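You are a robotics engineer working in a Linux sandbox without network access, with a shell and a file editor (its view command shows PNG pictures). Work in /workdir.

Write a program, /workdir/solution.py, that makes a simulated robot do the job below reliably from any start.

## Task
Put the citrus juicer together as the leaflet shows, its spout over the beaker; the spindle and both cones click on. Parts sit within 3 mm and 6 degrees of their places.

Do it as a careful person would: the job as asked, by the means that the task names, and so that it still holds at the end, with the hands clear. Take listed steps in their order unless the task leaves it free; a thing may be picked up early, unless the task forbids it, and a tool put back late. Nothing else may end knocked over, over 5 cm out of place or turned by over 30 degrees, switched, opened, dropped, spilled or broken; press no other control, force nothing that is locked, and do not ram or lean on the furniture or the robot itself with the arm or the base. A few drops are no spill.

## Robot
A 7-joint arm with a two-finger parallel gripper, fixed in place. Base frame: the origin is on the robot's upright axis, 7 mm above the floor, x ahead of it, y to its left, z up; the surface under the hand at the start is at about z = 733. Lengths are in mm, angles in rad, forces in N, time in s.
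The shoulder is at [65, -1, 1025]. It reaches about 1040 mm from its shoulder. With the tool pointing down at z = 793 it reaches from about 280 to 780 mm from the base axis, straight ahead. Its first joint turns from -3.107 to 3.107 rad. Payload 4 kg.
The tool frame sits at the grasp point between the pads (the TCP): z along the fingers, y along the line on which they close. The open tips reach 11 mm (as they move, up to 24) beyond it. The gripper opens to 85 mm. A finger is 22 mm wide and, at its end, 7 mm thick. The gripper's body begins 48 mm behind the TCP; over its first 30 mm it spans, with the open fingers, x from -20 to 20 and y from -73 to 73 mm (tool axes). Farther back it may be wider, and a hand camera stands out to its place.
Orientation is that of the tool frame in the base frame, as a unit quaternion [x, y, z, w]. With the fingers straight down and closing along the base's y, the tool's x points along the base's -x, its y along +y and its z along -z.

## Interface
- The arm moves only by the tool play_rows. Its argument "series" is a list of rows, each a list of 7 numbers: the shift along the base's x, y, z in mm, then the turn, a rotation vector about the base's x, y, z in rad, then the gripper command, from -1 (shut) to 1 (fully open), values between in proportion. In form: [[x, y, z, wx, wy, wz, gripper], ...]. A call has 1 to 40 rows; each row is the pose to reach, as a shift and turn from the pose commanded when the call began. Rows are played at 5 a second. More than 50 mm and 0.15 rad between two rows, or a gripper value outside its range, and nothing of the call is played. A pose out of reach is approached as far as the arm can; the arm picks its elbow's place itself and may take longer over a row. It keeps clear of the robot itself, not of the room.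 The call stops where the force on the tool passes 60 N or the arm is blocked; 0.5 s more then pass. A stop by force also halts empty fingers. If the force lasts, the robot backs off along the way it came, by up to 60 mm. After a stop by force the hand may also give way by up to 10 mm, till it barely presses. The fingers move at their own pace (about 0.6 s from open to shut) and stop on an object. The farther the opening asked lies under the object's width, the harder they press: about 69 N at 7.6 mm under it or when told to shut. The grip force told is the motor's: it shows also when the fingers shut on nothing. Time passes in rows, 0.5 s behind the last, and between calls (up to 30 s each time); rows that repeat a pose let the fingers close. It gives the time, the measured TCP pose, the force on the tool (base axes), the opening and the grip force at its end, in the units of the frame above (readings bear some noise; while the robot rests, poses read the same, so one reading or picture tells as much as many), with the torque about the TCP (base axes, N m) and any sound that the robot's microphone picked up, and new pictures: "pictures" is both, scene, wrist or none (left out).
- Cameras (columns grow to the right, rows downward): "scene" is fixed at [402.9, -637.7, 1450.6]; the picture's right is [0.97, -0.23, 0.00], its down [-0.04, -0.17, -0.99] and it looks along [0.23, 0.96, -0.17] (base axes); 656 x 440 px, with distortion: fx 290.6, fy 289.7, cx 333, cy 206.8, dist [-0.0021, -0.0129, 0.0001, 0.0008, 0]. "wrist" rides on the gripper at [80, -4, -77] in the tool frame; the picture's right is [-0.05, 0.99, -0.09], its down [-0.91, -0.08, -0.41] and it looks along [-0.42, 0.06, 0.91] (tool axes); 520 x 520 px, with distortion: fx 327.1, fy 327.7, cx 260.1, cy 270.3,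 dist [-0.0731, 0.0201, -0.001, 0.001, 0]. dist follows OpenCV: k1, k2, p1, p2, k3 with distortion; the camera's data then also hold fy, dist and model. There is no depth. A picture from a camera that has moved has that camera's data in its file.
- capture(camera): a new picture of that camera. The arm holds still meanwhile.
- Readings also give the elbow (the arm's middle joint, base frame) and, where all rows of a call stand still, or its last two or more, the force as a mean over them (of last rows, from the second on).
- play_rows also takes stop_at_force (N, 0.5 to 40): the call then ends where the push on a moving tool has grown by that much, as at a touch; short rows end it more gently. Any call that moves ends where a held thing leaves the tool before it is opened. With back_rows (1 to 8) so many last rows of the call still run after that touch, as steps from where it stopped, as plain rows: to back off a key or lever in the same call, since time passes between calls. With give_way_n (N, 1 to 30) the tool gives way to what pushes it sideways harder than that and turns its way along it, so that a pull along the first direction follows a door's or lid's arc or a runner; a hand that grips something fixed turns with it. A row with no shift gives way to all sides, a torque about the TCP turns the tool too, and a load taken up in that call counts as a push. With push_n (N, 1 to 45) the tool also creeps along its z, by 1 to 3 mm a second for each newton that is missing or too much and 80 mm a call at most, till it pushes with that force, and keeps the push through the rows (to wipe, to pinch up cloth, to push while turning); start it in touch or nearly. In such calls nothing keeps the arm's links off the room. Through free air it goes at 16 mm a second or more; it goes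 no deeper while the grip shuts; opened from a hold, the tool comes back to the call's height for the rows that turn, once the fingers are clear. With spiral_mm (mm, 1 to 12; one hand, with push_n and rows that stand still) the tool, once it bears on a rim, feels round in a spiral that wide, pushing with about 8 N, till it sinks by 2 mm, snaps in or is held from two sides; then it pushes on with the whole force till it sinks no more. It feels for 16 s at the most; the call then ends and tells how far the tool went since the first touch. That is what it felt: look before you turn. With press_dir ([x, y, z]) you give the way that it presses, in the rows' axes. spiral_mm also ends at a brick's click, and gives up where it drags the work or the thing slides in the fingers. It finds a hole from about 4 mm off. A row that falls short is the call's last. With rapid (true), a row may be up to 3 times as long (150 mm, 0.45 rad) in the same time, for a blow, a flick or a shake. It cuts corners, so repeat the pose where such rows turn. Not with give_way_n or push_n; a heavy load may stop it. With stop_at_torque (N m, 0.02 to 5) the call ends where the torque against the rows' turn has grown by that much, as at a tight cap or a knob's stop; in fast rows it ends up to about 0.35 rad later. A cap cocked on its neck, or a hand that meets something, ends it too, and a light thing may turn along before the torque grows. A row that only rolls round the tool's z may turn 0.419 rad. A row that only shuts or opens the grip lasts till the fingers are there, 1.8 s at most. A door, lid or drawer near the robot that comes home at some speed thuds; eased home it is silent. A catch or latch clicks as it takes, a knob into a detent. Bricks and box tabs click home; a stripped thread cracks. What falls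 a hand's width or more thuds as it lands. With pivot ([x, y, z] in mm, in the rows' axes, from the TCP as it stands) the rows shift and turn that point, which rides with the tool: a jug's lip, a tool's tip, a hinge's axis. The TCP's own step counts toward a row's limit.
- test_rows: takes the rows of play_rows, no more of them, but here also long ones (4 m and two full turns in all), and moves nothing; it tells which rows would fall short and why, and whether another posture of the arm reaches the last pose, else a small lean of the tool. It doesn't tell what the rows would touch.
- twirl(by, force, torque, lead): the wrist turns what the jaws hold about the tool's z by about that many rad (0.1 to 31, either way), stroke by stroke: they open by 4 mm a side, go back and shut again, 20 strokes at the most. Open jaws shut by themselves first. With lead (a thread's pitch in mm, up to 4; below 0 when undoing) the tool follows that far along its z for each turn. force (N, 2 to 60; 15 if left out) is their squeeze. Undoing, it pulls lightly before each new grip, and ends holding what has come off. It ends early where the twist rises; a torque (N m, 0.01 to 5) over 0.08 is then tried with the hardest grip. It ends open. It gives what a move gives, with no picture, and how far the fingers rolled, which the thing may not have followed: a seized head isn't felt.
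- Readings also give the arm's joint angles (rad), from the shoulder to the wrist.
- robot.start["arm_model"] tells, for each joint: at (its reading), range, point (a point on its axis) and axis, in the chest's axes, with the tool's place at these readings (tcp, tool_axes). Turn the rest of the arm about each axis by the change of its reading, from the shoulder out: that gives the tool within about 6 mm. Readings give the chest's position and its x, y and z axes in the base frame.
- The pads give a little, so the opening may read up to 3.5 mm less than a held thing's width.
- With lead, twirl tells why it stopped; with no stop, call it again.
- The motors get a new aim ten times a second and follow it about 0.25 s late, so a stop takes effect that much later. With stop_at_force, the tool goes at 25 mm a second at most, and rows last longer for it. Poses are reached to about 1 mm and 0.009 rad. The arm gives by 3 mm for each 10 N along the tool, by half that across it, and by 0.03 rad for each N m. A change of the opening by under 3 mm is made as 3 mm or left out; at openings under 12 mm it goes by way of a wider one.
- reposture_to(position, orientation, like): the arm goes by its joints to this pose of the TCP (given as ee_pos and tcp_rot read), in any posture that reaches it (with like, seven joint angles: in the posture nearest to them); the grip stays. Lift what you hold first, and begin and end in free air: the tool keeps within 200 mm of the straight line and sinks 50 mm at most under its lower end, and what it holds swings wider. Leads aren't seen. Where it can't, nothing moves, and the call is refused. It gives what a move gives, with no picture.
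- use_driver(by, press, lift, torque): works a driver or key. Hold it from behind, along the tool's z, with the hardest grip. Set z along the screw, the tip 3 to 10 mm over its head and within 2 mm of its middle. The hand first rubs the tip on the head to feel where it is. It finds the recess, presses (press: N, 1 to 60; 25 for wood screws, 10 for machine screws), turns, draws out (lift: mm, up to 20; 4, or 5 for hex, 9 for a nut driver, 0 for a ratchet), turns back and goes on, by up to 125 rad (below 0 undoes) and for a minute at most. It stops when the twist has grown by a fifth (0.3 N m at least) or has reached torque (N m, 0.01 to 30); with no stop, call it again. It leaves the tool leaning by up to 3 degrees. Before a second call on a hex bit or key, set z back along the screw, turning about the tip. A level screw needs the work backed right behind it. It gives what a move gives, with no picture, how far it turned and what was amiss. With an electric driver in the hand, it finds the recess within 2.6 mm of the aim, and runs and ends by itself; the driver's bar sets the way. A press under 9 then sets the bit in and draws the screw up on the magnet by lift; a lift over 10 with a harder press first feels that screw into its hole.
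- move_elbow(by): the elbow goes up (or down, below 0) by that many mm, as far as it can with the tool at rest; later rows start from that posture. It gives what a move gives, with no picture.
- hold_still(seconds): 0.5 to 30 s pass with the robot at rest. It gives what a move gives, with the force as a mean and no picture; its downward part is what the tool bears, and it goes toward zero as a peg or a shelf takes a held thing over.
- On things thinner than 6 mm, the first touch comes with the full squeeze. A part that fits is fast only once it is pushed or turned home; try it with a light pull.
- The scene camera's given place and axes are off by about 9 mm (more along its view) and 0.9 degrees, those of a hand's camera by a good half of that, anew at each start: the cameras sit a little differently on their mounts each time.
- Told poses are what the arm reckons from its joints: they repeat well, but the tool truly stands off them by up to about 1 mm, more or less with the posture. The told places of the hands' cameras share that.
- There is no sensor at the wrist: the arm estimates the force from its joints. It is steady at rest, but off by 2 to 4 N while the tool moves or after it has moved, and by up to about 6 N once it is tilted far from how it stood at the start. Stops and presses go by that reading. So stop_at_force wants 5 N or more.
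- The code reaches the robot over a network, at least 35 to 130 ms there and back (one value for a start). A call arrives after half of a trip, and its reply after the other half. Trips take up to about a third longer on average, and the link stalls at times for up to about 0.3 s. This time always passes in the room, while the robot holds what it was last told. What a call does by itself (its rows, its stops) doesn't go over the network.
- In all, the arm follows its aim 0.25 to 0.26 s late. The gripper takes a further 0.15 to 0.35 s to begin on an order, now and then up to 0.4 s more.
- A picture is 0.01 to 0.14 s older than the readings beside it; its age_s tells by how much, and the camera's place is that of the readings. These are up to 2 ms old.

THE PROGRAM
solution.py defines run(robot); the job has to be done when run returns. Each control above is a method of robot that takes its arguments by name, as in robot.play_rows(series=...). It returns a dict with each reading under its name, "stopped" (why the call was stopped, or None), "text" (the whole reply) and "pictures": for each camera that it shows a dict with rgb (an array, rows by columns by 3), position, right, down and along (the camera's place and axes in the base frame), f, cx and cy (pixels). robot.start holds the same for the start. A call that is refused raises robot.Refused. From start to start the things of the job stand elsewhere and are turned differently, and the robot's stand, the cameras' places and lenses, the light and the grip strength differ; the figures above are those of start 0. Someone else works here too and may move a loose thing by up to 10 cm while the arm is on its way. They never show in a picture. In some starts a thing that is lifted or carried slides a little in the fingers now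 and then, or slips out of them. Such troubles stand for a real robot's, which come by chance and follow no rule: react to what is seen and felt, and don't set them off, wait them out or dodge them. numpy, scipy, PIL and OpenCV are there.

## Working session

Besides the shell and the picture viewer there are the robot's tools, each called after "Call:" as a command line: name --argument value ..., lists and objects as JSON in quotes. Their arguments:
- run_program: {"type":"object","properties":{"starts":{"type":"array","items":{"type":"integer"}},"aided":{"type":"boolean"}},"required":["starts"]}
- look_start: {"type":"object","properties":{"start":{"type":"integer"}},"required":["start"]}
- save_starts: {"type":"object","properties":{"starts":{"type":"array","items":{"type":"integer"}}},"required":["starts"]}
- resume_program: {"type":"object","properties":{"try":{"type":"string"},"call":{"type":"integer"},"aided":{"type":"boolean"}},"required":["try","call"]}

Start 0 reads:
time_s: 0.0
ee_pos: [149.9, 345.1, 1102.1]
tcp_rot: [-0.002, 1.0, 0.0, 0.001]
ft_force: [0.0, 0.0, 0.0]
ft_torque: [0.0, 0.0, 0.0]
gripper_width: 85.3
gripper_force: 0.1
joint angles: [1.302, 0.105, -0.012, 1.567, 0.002, 1.47, 1.831]
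elbow: [77.0, 41.0, 1443.0]
chest position: [0.0, -0.0, 1024.8]
chest axes: [[1.0, 0.0005, 0.0], [-0.0005, 1.0, 0.0], [0.0, 0.0, 1.0]]
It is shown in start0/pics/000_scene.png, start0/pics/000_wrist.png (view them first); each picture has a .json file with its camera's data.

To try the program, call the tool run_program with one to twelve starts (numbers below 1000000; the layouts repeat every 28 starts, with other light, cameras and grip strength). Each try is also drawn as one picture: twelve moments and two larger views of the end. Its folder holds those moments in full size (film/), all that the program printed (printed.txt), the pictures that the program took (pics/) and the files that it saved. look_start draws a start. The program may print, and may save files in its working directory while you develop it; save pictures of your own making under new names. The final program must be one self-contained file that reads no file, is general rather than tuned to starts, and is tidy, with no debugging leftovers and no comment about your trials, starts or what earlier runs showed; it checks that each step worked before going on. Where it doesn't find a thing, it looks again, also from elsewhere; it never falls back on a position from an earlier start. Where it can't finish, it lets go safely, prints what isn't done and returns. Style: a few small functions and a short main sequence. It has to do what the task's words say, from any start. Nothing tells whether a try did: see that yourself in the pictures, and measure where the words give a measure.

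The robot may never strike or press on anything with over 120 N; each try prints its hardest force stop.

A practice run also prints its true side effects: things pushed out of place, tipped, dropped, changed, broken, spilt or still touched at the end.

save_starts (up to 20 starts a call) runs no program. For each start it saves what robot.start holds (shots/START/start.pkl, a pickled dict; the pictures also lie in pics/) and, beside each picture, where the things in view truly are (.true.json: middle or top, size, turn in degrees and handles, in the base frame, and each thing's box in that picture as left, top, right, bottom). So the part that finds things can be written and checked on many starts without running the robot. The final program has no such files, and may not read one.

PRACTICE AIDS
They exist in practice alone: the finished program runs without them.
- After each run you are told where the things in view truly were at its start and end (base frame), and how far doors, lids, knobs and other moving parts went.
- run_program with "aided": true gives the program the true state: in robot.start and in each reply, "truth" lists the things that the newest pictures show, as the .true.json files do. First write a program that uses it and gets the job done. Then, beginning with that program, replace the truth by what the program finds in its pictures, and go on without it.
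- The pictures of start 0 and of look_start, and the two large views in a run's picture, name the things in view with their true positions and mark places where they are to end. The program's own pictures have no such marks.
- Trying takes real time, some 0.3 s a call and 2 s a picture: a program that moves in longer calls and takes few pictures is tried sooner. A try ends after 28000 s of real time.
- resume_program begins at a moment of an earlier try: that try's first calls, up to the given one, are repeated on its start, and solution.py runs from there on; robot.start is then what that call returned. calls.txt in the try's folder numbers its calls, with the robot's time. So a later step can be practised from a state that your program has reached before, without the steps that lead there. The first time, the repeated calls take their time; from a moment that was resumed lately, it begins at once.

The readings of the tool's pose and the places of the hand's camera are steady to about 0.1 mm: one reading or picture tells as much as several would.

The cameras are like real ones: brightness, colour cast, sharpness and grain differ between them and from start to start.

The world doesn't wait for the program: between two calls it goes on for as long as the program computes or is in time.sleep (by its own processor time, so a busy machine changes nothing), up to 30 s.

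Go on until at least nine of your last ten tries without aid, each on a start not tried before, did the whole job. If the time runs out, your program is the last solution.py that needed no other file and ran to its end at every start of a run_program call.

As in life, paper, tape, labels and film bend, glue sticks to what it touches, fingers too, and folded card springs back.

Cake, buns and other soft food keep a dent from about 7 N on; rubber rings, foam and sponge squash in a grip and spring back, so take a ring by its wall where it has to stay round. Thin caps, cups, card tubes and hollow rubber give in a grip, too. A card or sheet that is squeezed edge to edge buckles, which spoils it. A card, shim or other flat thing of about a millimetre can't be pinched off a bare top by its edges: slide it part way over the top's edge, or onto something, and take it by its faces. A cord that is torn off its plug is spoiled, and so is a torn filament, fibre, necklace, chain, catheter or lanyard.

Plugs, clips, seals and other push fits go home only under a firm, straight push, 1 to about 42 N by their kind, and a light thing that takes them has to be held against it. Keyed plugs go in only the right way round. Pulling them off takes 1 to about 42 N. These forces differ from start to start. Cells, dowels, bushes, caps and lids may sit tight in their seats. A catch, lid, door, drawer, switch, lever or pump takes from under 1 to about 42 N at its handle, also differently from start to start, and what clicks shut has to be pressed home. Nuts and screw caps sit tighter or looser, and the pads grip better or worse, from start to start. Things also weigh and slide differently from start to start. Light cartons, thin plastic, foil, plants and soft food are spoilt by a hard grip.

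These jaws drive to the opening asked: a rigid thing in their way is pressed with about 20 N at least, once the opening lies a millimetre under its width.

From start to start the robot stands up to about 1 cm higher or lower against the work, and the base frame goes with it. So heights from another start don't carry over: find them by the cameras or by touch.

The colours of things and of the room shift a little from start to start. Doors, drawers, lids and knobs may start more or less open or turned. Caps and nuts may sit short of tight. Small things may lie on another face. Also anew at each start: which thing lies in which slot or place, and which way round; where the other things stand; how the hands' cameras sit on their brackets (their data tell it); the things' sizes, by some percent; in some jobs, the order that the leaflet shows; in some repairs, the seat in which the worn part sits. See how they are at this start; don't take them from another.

```bash
cd /workdir && ls -laR . | head -50 && cat start0/pics/*.json; nproc; python3 -c "import cv2, scipy, numpy; print(cv2.__version__, scipy.__version__, numpy.__version__)"
```

```text
.:
total 16
drwxr-xr-x  4 agent agent 4096 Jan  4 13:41 .
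drwxr-xr-x 22 root  root  4096 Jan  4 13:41 ..
drwxr-xr-x  2 agent agent 4096 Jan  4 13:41 pics
drwxr-xr-x  3 agent agent 4096 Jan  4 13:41 start0

./pics:
total 8
drwxr-xr-x 2 agent agent 4096 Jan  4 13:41 .
drwxr-xr-x 4 agent agent 4096 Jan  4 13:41 ..

./start0:
total 12
drwxr-xr-x 3 agent agent 4096 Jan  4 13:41 .
drwxr-xr-x 4 agent agent 4096 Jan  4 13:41 ..
drwxr-xr-x 2 agent agent 4096 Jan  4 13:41 pics

./start0/pics:
total 828
drwxr-xr-x 2 agent agent   4096 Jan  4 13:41 .
drwxr-xr-x 3 agent agent   4096 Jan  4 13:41 ..
-rw-r--r-- 1 agent agent    276 Jan  1  1970 000_scene.json
-rw-r--r-- 1 agent agent 387387 Jan  1  1970 000_scene.png
-rw-r--r-- 1 agent agent    271 Jan  1  1970 000_wrist.json
-rw-r--r-- 1 agent agent 440425 Jan  1  1970 000_wrist.png
{"position": [402.9, -637.7, 1450.6], "right": [0.9728, -0.2315, 0.0], "down": [-0.0393, -0.1651, -0.9855], "along": [0.2281, 0.9587, -0.1697], "f": 290.6, "cx": 333.0, "cy": 206.8, "fy": 289.7, "dist": [-0.0021, -0.0129, 0.0001, 0.0008, 0], "model": "radial", "age_s": 0.025}{"position": [70.1, 341.3, 1178.9], "right": [0.0446, 0.9947, 0.093], "down": [0.9082, -0.0791, 0.4109], "along": [0.4161, 0.0662, -0.9069], "f": 327.1, "cx": 260.1, "cy": 270.3, "fy": 327.7, "dist": [-0.0731, 0.0201, -0.001, 0.001, 0], "model": "radial", "age_s": 0.039}2
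4.12.0 1.16.1 2.3.5
```

View /workdir/start0/pics/000_scene.png

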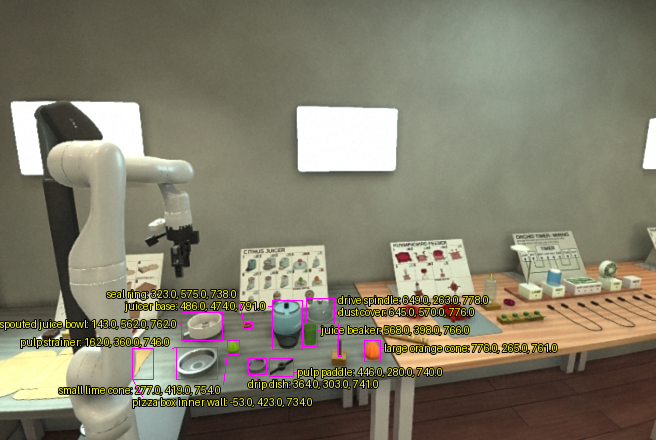

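View /workdir/start0/pics/000_wrist.png

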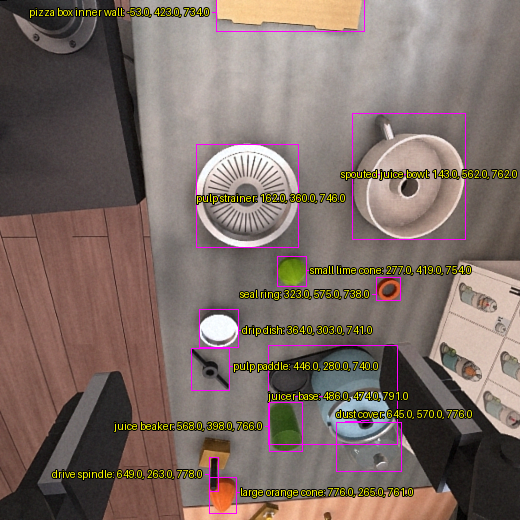

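Call:
save_starts --starts '[0,1,2,3,4,5,6,7,8,9,10,11,12,13,14,15,16,17,18,19]'

```text
shots/0: start.pkl, pics/000_scene.true.json, pics/000_wrist.true.json
shots/1: start.pkl, pics/000_scene.true.json, pics/000_wrist.true.json
shots/2: start.pkl, pics/000_scene.true.json, pics/000_wrist.true.json
shots/3: start.pkl, pics/000_scene.true.json, pics/000_wrist.true.json
shots/4: start.pkl, pics/000_scene.true.json, pics/000_wrist.true.json
shots/5: start.pkl, pics/000_scene.true.json, pics/000_wrist.true.json
shots/6: start.pkl, pics/000_scene.true.json, pics/000_wrist.true.json
shots/7: start.pkl, pics/000_scene.true.json, pics/000_wrist.true.json
shots/8: start.pkl, pics/000_scene.true.json, pics/000_wrist.true.json
shots/9: start.pkl, pics/000_scene.true.json, pics/000_wrist.true.json
shots/10: start.pkl, pics/000_scene.true.json, pics/000_wrist.true.json
shots/11: start.pkl, pics/000_scene.true.json, pics/000_wrist.true.json
shots/12: start.pkl, pics/000_scene.true.json, pics/000_wrist.true.json
shots/13: start.pkl, pics/000_scene.true.json, pics/000_wrist.true.json
shots/14: start.pkl, pics/000_scene.true.json, pics/000_wrist.true.json
shots/15: start.pkl, pics/000_scene.true.json, pics/000_wrist.true.json
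shots/16: start.pkl, pics/000_scene.true.json, pics/000_wrist.true.json
shots/17: start.pkl, pics/000_scene.true.json, pics/000_wrist.true.json
shots/18: start.pkl, pics/000_scene.true.json, pics/000_wrist.true.json
shots/19: start.pkl, pics/000_scene.true.json, pics/000_wrist.true.json
```

Call:
look_start --start 1

```text
time_s: 0.0
ee_pos: [146.1, 438.6, 1040.8]
tcp_rot: [0.0, 1.0, 0.0, 0.0]
ft_force: [0.0, 0.0, 0.0]
ft_torque: [0.0, 0.0, 0.0]
gripper_width: 85.3
gripper_force: 0.1
joint angles: [1.37, 0.342, -0.007, 1.456, 0.002, 1.344, 1.766]
elbow: [93.2, 136.9, 1421.0]
chest position: [0.0, -0.2, 1024.8]
chest axes: [[1.0, 0.0, 0.0], [0.0, 1.0, 0.0], [0.0, 0.0, 1.0]]
pictures: runs/002_start1/pics/000_scene.png, runs/002_start1/pics/000_wrist.png
```

```bash
cd /workdir && cat shots/0/pics/000_scene.true.json; echo; cat shots/0/pics/000_wrist.true.json; echo; python3 -c "
import pickle
d=pickle.load(open('shots/0/start.pkl','rb'))
for k,v in d.items():
    if k!='pictures': print(k,v)
print({k:{a:b for a,b in v.items() if a!='rgb'} for k,v in d['pictures'].items()})
"; ls -R shots/0 runs
```

```text
{"time_s": 0.0, "things": [{"name": "juicer base", "centre": [486.0, 474.0, 791.0], "size": [119.0, 194.0, 115.0], "yaw": -3.0, "tilt": 0, "foot_top_z": [733.0, 848.0], "box": [272, 300, 302, 349]}, {"name": "drip dish", "centre": [364.0, 303.0, 741.0], "size": [60.0, 60.0, 16.0], "yaw": 161.0, "tilt": 0, "foot_top_z": [733.0, 749.0], "box": [248, 358, 266, 374]}, {"name": "juice beaker", "centre": [568.0, 398.0, 766.0], "size": [54.0, 52.0, 66.0], "yaw": -168.0, "tilt": 0, "foot_top_z": [733.0, 799.0], "box": [303, 323, 317, 346]}, {"name": "seal ring", "centre": [323.0, 575.0, 738.0], "size": [36.0, 34.0, 10.0], "yaw": -17.0, "tilt": 0, "foot_top_z": [733.0, 743.0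], "box": [243, 322, 252, 328]}, {"name": "spouted juice bowl", "centre": [143.0, 562.0, 762.0], "size": [127.0, 157.0, 58.0], "yaw": -69.0, "tilt": 0, "foot_top_z": [733.0, 791.0], "box": [181, 312, 222, 340]}, {"name": "pulp strainer", "centre": [162.0, 360.0, 746.0], "size": [131.0, 131.0, 26.0], "yaw": -96.0, "tilt": 0, "foot_top_z": [733.0, 759.0], "box": [176, 347, 217, 379]}, {"name": "pulp paddle", "centre": [446.0, 280.0, 740.0], "size": [99.0, 26.0, 14.0], "yaw": 31.0, "tilt": 0, "foot_top_z": [733.0, 747.0], "box": [269, 358, 293, 376]}, {"name": "dust cover", "centre": [645.0, 570.0, 776.0], "size": [127.0, 127.0, 86.0], "yaw": 13.0, "tilt": 0, "foot_top_z": [733.0, 818.0], "box": [306, 298, 334, 323]}, {"name": "drive spindle", "centre": [649.0, 263.0, 778.0], "size": [12.0, 12.0, 82.0], "yaw": 118.0, "tilt": 0, "foot_top_z": [737.0, 818.0], "box": [338, 339, 341, 356]}, {"name": "small lime cone", "centre": [277.0, 419.0, 754.0], "size": [42.0, 40.0, 42.0], "yaw": -80.0, "tilt": 0, "foot_top_z": [733.0, 775.0], "box": [227, 340, 239, 354]}, {"name": "large orange cone", "centre": [776.0, 265.0, 761.0], "size": [58.0, 58.0, 56.0], "yaw": 69.0, "tilt": 0, "foot_top_z": [733.0, 789.0], "box": [364, 340, 380, 361]}, {"name": "pizza box inner wall", "centre": [-53.0, 423.0, 734.0], "handles": [[-38.0, 422.0, 734.0]], "moves": "turns", "axis": [-0.09, -1.0, 0.0], "pivot": [-77.0, 425.0, 734.0], "now": 0.0, "shut_open": [90.0, 0.0], "box": [132, 348, 153, 379]}]}
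{"time_s": 0.0, "things": [{"name": "juicer base", "centre": [486.0, 474.0, 791.0], "size": [119.0, 194.0, 115.0], "yaw": -3.0, "tilt": 0, "foot_top_z": [733.0, 848.0], "box": [268, 345, 397, 444]}, {"name": "drip dish", "centre": [364.0, 303.0, 741.0], "size": [60.0, 60.0, 16.0], "yaw": 161.0, "tilt": 0, "foot_top_z": [733.0, 749.0], "box": [199, 309, 238, 347]}, {"name": "juice beaker", "centre": [568.0, 398.0, 766.0], "size": [54.0, 52.0, 66.0], "yaw": -168.0, "tilt": 0, "foot_top_z": [733.0, 799.0], "box": [269, 402, 302, 451]}, {"name": "seal ring", "centre": [323.0, 575.0, 738.0], "size": [36.0, 34.0, 10.0], "yaw": -17.0, "tilt": 0, "foot_top_z": [733.0, 743.0], "box": [376, 277, 400, 300]}, {"name": "spouted juice bowl", "centre": [143.0, 562.0, 762.0], "size": [127.0, 157.0, 58.0], "yaw": -69.0, "tilt": 0, "foot_top_z": [733.0, 791.0], "box": [352, 113, 465, 239]}, {"name": "pulp strainer", "centre": [162.0, 360.0, 746.0], "size": [131.0, 131.0, 26.0], "yaw": -96.0, "tilt": 0, "foot_top_z": [733.0, 759.0], "box": [196, 144, 298, 247]}, {"name": "pulp paddle", "centre": [446.0, 280.0, 740.0], "size": [99.0, 26.0, 14.0], "yaw": 31.0, "tilt": 0, "foot_top_z": [733.0, 747.0], "box": [191, 348, 229, 390]}, {"name": "dust cover", "centre": [645.0, 570.0, 776.0], "size": [127.0, 127.0, 86.0], "yaw": 13.0, "tilt": 0, "foot_top_z": [733.0, 818.0], "box": [336, 422, 401, 471]}, {"name": "drive spindle", "centre": [649.0, 263.0, 778.0], "size": [12.0, 12.0, 82.0], "yaw": 118.0, "tilt": 0, "foot_top_z": [737.0, 818.0], "box": [209, 457, 218, 491]}, {"name": "small lime cone", "centre": [277.0, 419.0, 754.0], "size": [42.0, 40.0, 42.0], "yaw": -80.0, "tilt": 0, "foot_top_z": [733.0, 775.0], "box": [277, 256, 306, 286]}, {"name": "large orange cone", "centre": [776.0, 265.0, 761.0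], "size": [58.0, 58.0, 56.0], "yaw": 69.0, "tilt": 0, "foot_top_z": [733.0, 789.0], "box": [209, 477, 236, 513]}, {"name": "pizza box inner wall", "centre": [-53.0, 423.0, 734.0], "handles": [[-38.0, 422.0, 734.0]], "moves": "turns", "axis": [-0.09, -1.0, 0.0], "pivot": [-77.0, 425.0, 734.0], "now": 0.0, "shut_open": [90.0, 0.0], "box": [216, -6, 364, 31]}]}
stopped None
text time_s: 0.0
ee_pos: [149.9, 345.1, 1102.1]
tcp_rot: [-0.002, 1.0, 0.0, 0.001]
ft_force: [0.0, 0.0, 0.0]
ft_torque: [0.0, 0.0, 0.0]
gripper_width: 85.3
gripper_force: 0.1
joint angles: [1.302, 0.105, -0.012, 1.567, 0.002, 1.47, 1.831]
elbow: [77.0, 41.0, 1443.0]
chest position: [0.0, -0.0, 1024.8]
chest axes: [[1.0, 0.0005, 0.0], [-0.0005, 1.0, 0.0], [0.0, 0.0, 1.0]]
time_s 0.0
ee_pos [149.9, 345.1, 1102.1]
tcp_rot [-0.002, 1.0, 0.0, 0.001]
ft_force [0.0, 0.0, 0.0]
ft_torque [0.0, 0.0, 0.0]
gripper_width 85.3
gripper_force 0.1
joint angles [1.302, 0.105, -0.012, 1.567, 0.002, 1.47, 1.831]
elbow [77.0, 41.0, 1443.0]
chest position [0.0, -0.0, 1024.8]
chest axes [[1.0, 0.0005, 0.0], [-0.0005, 1.0, 0.0], [0.0, 0.0, 1.0]]
arm_model {'at': [1.30219, 0.10455, -0.01152, 1.56661, 0.00209, 1.46974, 1.8305], 'range': [[-3.05433, 3.05433], [-2.19911, 2.19911], [-3.05433, 3.05433], [0.03491, 2.53073], [-3.05433, 3.05433], [-2.04204, 2.04204], [-3.05433, 3.05433]], 'point': [[60.0, 0.0, -128.4], [65.2, -1.4, 0.0], [77.2, 18.0, 209.2], [76.8, 40.8, 418.5], [123.4, 243.0, 397.6], [150.0, 345.0, 387.0], [150.0, 345.1, 219.5]], 'axis': [[0.0, 0.0, 1.0], [-0.9641, 0.2654, 0.0], [-0.0277, -0.1006, -0.9945], [-0.9671, 0.2544, 0.0012], [-0.253, -0.9623, 0.1002], [-0.9671, 0.2542, -0.0008], [-0.001, -0.0004, 1.0]], 'slides': [False, False, False, False, False, False, False], 'tcp': [150.2, 345.1, 77.5], 'tool_axes': [[-1.0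, -0.0027, -0.001], [-0.0027, 1.0, 0.0004], [0.001, 0.0004, -1.0]]}
{'scene': {'position': array([ 402.9, -637.7, 1450.6]), 'right': array([ 0.9728, -0.2315,  0.    ]), 'down': array([-0.0393, -0.1651, -0.9855]), 'along': array([ 0.2281,  0.9587, -0.1697]), 'f': 290.6, 'cx': 333.0, 'cy': 206.8, 'fy': 289.7, 'dist': array([-0.0021, -0.0129,  0.0001,  0.0008,  0.    ]), 'model': 'radial', 'age_s': 0.025}, 'wrist': {'position': array([  70.1,  341.3, 1178.9]), 'right': array([0.0446, 0.9947, 0.093 ]), 'down': array([ 0.9082, -0.0791,  0.4109]), 'along': array([ 0.4161,  0.0662, -0.9069]), 'f': 327.1, 'cx': 260.1, 'cy': 270.3, 'fy': 327.7, 'dist': array([-0.0731,  0.0201, -0.001 ,  0.001 ,  0.    ]), 'model': 'radial', 'age_s': 0.039}}
runs:
002_start1

runs/002_start1:
pics

runs/002_start1/pics:
000_scene.json
000_scene.png
000_wrist.json
000_wrist.png

shots/0:
pics
start.pkl

shots/0/pics:
000_scene.json
000_scene.png
000_scene.true.json
000_wrist.json
000_wrist.png
000_wrist.true.json
```

View /workdir/runs/002_start1/pics/000_scene.png

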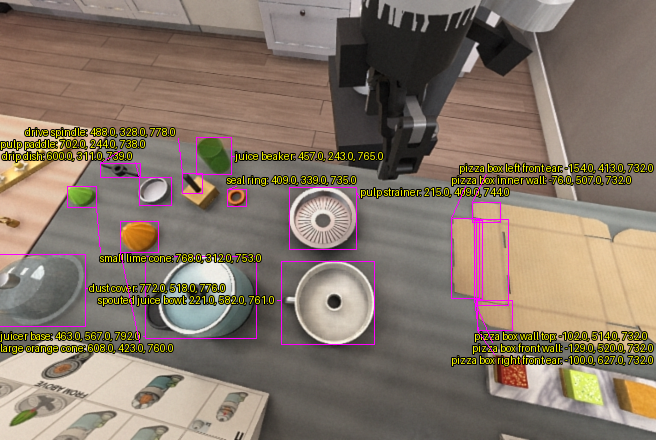

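View /workdir/runs/002_start1/pics/000_wrist.png

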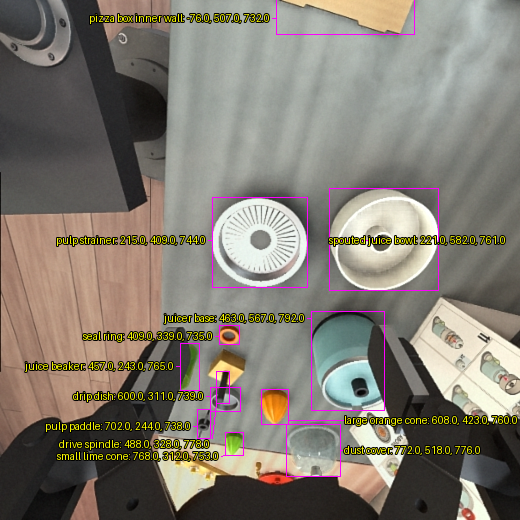

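Call:
save_starts --starts '[20,21,22,23,24,25,26,27,28,29,30,31,56,57,84,85]'

```text
shots/20: start.pkl, pics/000_scene.true.json, pics/000_wrist.true.json
shots/21: start.pkl, pics/000_scene.true.json, pics/000_wrist.true.json
shots/22: start.pkl, pics/000_scene.true.json, pics/000_wrist.true.json
shots/23: start.pkl, pics/000_scene.true.json, pics/000_wrist.true.json
shots/24: start.pkl, pics/000_scene.true.json, pics/000_wrist.true.json
shots/25: start.pkl, pics/000_scene.true.json, pics/000_wrist.true.json
shots/26: start.pkl, pics/000_scene.true.json, pics/000_wrist.true.json
shots/27: start.pkl, pics/000_scene.true.json, pics/000_wrist.true.json
shots/28: start.pkl, pics/000_scene.true.json, pics/000_wrist.true.json
shots/29: start.pkl, pics/000_scene.true.json, pics/000_wrist.true.json
shots/30: start.pkl, pics/000_scene.true.json, pics/000_wrist.true.json
shots/31: start.pkl, pics/000_scene.true.json, pics/000_wrist.true.json
shots/56: start.pkl, pics/000_scene.true.json, pics/000_wrist.true.json
shots/57: start.pkl, pics/000_scene.true.json, pics/000_wrist.true.json
shots/84: start.pkl, pics/000_scene.true.json, pics/000_wrist.true.json
shots/85: start.pkl, pics/000_scene.true.json, pics/000_wrist.true.json
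```

```bash
cd /workdir && mkdir -p dev && cat > dev/ov.py <<'E'
import pickle,json,glob,numpy as np,cv2
from scipy.spatial.transform import Rotation as R
S=sorted(int(p.split('/')[1]) for p in glob.glob('shots/*'))
W=[];C=[]
for s in S:
    d=pickle.load(open(f'shots/{s}/start.pkl','rb'))
    w=d['pictures']['wrist'];c=d['pictures']['scene']
    Rt=R.from_quat(d['tcp_rot']).as_matrix()
    print(s,d['ee_pos'],'cam',np.round(Rt.T@(w['position']-d['ee_pos'])),np.round(Rt.T@w['along'],2),w['f'],w['rgb'].shape,'scene',c['position'],c['f'],c['rgb'].shape,d['chest position'])
    a=cv2.resize(w['rgb'],(390,390),interpolation=cv2.INTER_AREA);cv2.putText(a,str(s),(5,25),0,1,(255,255,0),2);W.append(a)
    a=cv2.resize(c['rgb'],(492,330),interpolation=cv2.INTER_AREA);cv2.putText(a,str(s),(5,25),0,1,(255,255,0),2);C.append(a)
def mont(L,n):
    while len(L)%n:L=L+[np.zeros_like(L[0])]
    return np.vstack([np.hstack(L[i:i+n]) for i in range(0,len(L),n)])[:,:,::-1]
cv2.imwrite('dev/w1.png',mont(W[:16],4));cv2.imwrite('dev/w2.png',mont(W[16:32],4))
cv2.imwrite('dev/c1.png',mont(C[:16],4));cv2.imwrite('dev/c2.png',mont(C[16:32],4))
T={}
for s in S:
    t={}
    for c in('scene','wrist'):
        for x in json.load(open(f'shots/{s}/pics/000_{c}.true.json'))['things']:t[x['name']]=x
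    T[s]=t
names=sorted({n for t in T.values() for n in t})
print(names)
pickle.dump(T,open('dev/T.pkl','wb'))
E
python3 dev/ov.py
```

```text
0 [149.9, 345.1, 1102.1] cam [ 80.  -3. -77.] [-0.41  0.06  0.91] 327.1 (520, 520, 3) scene [ 402.9 -637.7 1450.6] 290.6 (440, 656, 3) [0.0, -0.0, 1024.8]
1 [146.1, 438.6, 1040.8] cam [ 84.   4. -79.] [-0.49 -0.02  0.87] 264.2 (520, 520, 3) scene [ 219.6  644.8 1279.5] 267.6 (440, 656, 3) [0.0, -0.2, 1024.8]
2 [396.0, 310.4, 1055.8] cam [ 82.  -3. -79.] [-0.43 -0.06  0.9 ] 290.9 (520, 520, 3) scene [ 403.3 -490.5 1292.7] 307.4 (440, 656, 3) [0.0, -0.1, 1024.7]
3 [450.2, 94.4, 1028.4] cam [ 79.  -2. -74.] [-0.49  0.04  0.87] 322.0 (520, 520, 3) scene [ 220.8  494.8 1451. ] 308.6 (440, 656, 3) [-0.0, -0.0, 1024.8]
4 [506.8, -195.4, 1041.4] cam [ 75.  -4. -75.] [-0.37 -0.04  0.93] 299.0 (520, 520, 3) scene [ 223.4  640.5 1457.4] 353.1 (440, 656, 3) [-0.1, -0.1, 1025.0]
5 [311.7, 315.8, 1085.7] cam [ 80.  -1. -76.] [-0.47  0.02  0.88] 299.5 (520, 520, 3) scene [ 399.2 -488.9 1285.1] 344.7 (440, 656, 3) [-0.0, -0.2, 1024.8]
6 [166.1, 337.9, 1122.1] cam [ 80.   3. -78.] [-0.38  0.06  0.92] 329.8 (520, 520, 3) scene [ 217.8  499.  1452.4] 245.7 (440, 656, 3) [0.1, -0.0, 1024.9]
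7 [359.5, 287.2, 1095.1] cam [ 81.  -0. -75.] [-0.39 -0.01  0.92] 323.9 (520, 520, 3) scene [ 400.9  498.5 1442.8] 256.3 (440, 656, 3) [0.1, 0.2, 1024.8]
8 [457.2, 98.8, 1045.9] cam [ 78.  -2. -78.] [-0.49 -0.02  0.87] 316.5 (520, 520, 3) scene [ 225.6 -496.2 1442.8] 268.5 (440, 656, 3) [-0.1, -0.1, 1024.7]
9 [366.7, 87.6, 1136.8] cam [ 77.  -2. -75.] [-0.39  0.03  0.92] 293.3 (520, 520, 3) scene [ 223.5  644.5 1457.9] 231.4 (440, 656, 3) [0.0, -0.0, 1024.7]
10 [71.9, -369.6, 1079.3] cam [ 76.   3. -77.] [-0.42 -0.06  0.91] 283.1 (520, 520, 3) scene [ 222.4 -644.3 1439. ] 304.3 (440, 656, 3) [-0.0, 0.1, 1024.8]
11 [312.0, 342.3, 1018.1] cam [ 78.   7. -79.] [-0.35  0.04  0.94] 312.8 (520, 520, 3) scene [ 228.4 -643.  1449.6] 278.3 (440, 656, 3) [0.2, -0.0, 1024.7]
12 [457.8, 44.8, 1100.6] cam [ 77.   2. -78.] [-0.39 -0.01  0.92] 323.6 (520, 520, 3) scene [  53.7  642.  1297.9] 247.0 (440, 656, 3) [-0.0, -0.1, 1024.9]
13 [238.6, 291.1, 1126.7] cam [ 83.   3. -79.] [-0.5   0.06  0.86] 290.1 (520, 520, 3) scene [ 219.7  643.3 1447.9] 334.8 (440, 656, 3) [-0.0, -0.0, 1024.8]
14 [449.7, -69.2, 1055.5] cam [ 73.  -1. -75.] [-0.48 -0.06  0.88] 339.0 (520, 520, 3) scene [ 225.  -639.5 1297.2] 319.1 (440, 656, 3) [-0.2, 0.1, 1024.9]
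15 [232.1, 397.2, 1049.9] cam [ 78.  -2. -79.] [-0.51 -0.02  0.86] 288.3 (520, 520, 3) scene [  54.7  647.2 1290.7] 246.2 (440, 656, 3) [-0.2, -0.1, 1024.8]
16 [152.3, -404.4, 1087.1] cam [ 80.  -6. -77.] [-0.48  0.01  0.88] 325.8 (520, 520, 3) scene [ 400.7 -644.7 1463.5] 241.3 (440, 656, 3) [-0.1, 0.1, 1024.7]
17 [432.1, 156.8, 1058.9] cam [ 78.   2. -81.] [-0.42 -0.06  0.91] 298.1 (520, 520, 3) scene [ 399.   496.5 1457.9] 310.3 (440, 656, 3) [-0.1, 0.1, 1024.8]
18 [166.7, 428.8, 1053.0] cam [ 84.   1. -81.] [-0.49  0.02  0.87] 304.7 (520, 520, 3) scene [ 397.6  650.6 1452.6] 255.6 (440, 656, 3) [0.1, -0.0, 1024.8]
19 [420.1, -188.7, 1117.3] cam [ 86.   7. -79.] [-0.37  0.02  0.93] 278.5 (520, 520, 3) scene [ 400.6  641.1 1288.2] 258.2 (440, 656, 3) [0.1, -0.1, 1024.5]
20 [381.1, 288.3, 1078.7] cam [ 84.  -2. -81.] [-0.5   0.06  0.86] 288.0 (520, 520, 3) scene [ 397.5 -491.  1448.6] 359.2 (440, 656, 3) [-0.0, 0.0, 1024.9]
21 [449.2, 27.6, 1119.3] cam [ 80.  -3. -80.] [-0.49 -0.01  0.87] 319.3 (520, 520, 3) scene [  58.9  648.7 1449. ] 254.3 (440, 656, 3) [-0.0, 0.0, 1024.6]
22 [342.8, 306.3, 1059.5] cam [ 78.   3. -76.] [-0.49 -0.05  0.87] 316.6 (520, 520, 3) scene [ 397.7 -492.  1456.2] 300.7 (440, 656, 3) [0.0, 0.2, 1024.9]
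23 [393.9, 237.2, 1127.8] cam [ 81.   3. -76.] [-0.42 -0.03  0.91] 326.4 (520, 520, 3) scene [ 222.2  644.2 1448. ] 268.7 (440, 656, 3) [0.1, 0.0, 1024.9]
24 [462.6, 285.6, 1021.4] cam [ 79.  -2. -79.] [-0.43  0.01  0.9 ] 295.4 (520, 520, 3) scene [ 225.4  502.3 1281.6] 238.5 (440, 656, 3) [-0.0, 0.0, 1024.9]
25 [340.5, 309.3, 1062.5] cam [ 76.   5. -76.] [-0.41  0.02  0.91] 277.4 (520, 520, 3) scene [ 398.7  496.4 1447.7] 274.1 (440, 656, 3) [-0.0, -0.0, 1024.7]
26 [498.6, -215.4, 1040.4] cam [ 76.   1. -75.] [-0.44  0.01  0.9 ] 335.8 (520, 520, 3) scene [  55.9  489.8 1303.3] 300.5 (440, 656, 3) [-0.1, -0.0, 1024.7]
27 [431.5, -157.1, 1114.0] cam [ 85.  -6. -78.] [-0.46  0.06  0.89] 333.1 (520, 520, 3) scene [  55.7  643.6 1442.6] 322.9 (440, 656, 3) [0.1, 0.0, 1024.9]
28 [132.5, 433.0, 1068.7] cam [ 81.   4. -82.] [-0.39 -0.03  0.92] 270.7 (520, 520, 3) scene [ 395.9  646.3 1441.3] 279.5 (440, 656, 3) [0.2, -0.0, 1024.8]
29 [439.3, 136.4, 1050.4] cam [ 77.   4. -76.] [-0.51 -0.04  0.86] 310.2 (520, 520, 3) scene [ 226.6  646.9 1280.7] 258.2 (440, 656, 3) [-0.0, 0.1, 1024.8]
30 [458.0, 49.5, 1094.8] cam [ 78.  -3. -75.] [-0.37  0.03  0.93] 303.7 (520, 520, 3) scene [ 402.   643.9 1449.5] 248.4 (440, 656, 3) [0.0, -0.1, 1024.7]
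31 [325.1, 324.0, 1051.6] cam [ 76.   4. -78.] [-0.38  0.02  0.93] 301.8 (520, 520, 3) scene [ 397.5  496.  1437.6] 320.1 (440, 656, 3) [-0.0, -0.0, 1024.8]
56 [494.0, 4.5, 1031.8] cam [ 83.   5. -78.] [-0.47 -0.04  0.88] 271.6 (520, 520, 3) scene [  58.5  649.1 1443.3] 266.0 (440, 656, 3) [0.1, -0.0, 1024.7]
57 [459.6, 9.5, 1114.4] cam [ 85.   1. -79.] [-0.47 -0.06  0.88] 266.6 (520, 520, 3) scene [  56.7  497.3 1440.5] 316.8 (440, 656, 3) [-0.0, -0.1, 1024.8]
84 [200.6, 318.4, 1109.1] cam [ 85.   2. -82.] [-0.5  -0.    0.86] 302.8 (520, 520, 3) scene [ 400.2  644.8 1441.1] 308.9 (440, 656, 3) [0.0, 0.2, 1024.9]
85 [174.4, 425.4, 1043.0] cam [ 79.   5. -78.] [-0.36  0.05  0.93] 283.7 (520, 520, 3) scene [ 397.7  645.3 1439.4] 334.5 (440, 656, 3) [-0.2, 0.2, 1024.9]
['cherry bar', 'drip dish', 'drive spindle', 'dust cover', 'feeding flower', 'flower block', 'hanging eye nut', 'juice beaker', 'juicer base', 'juicer leaflet', 'large orange cone', 'pizza box front wall', 'pizza box inner wall', 'pizza box left front ear', 'pizza box right front ear', 'pizza box wall top', 'pulp paddle', 'pulp strainer', 'seal ring', 'small lime cone', 'spindle block', 'spouted juice bowl']
```

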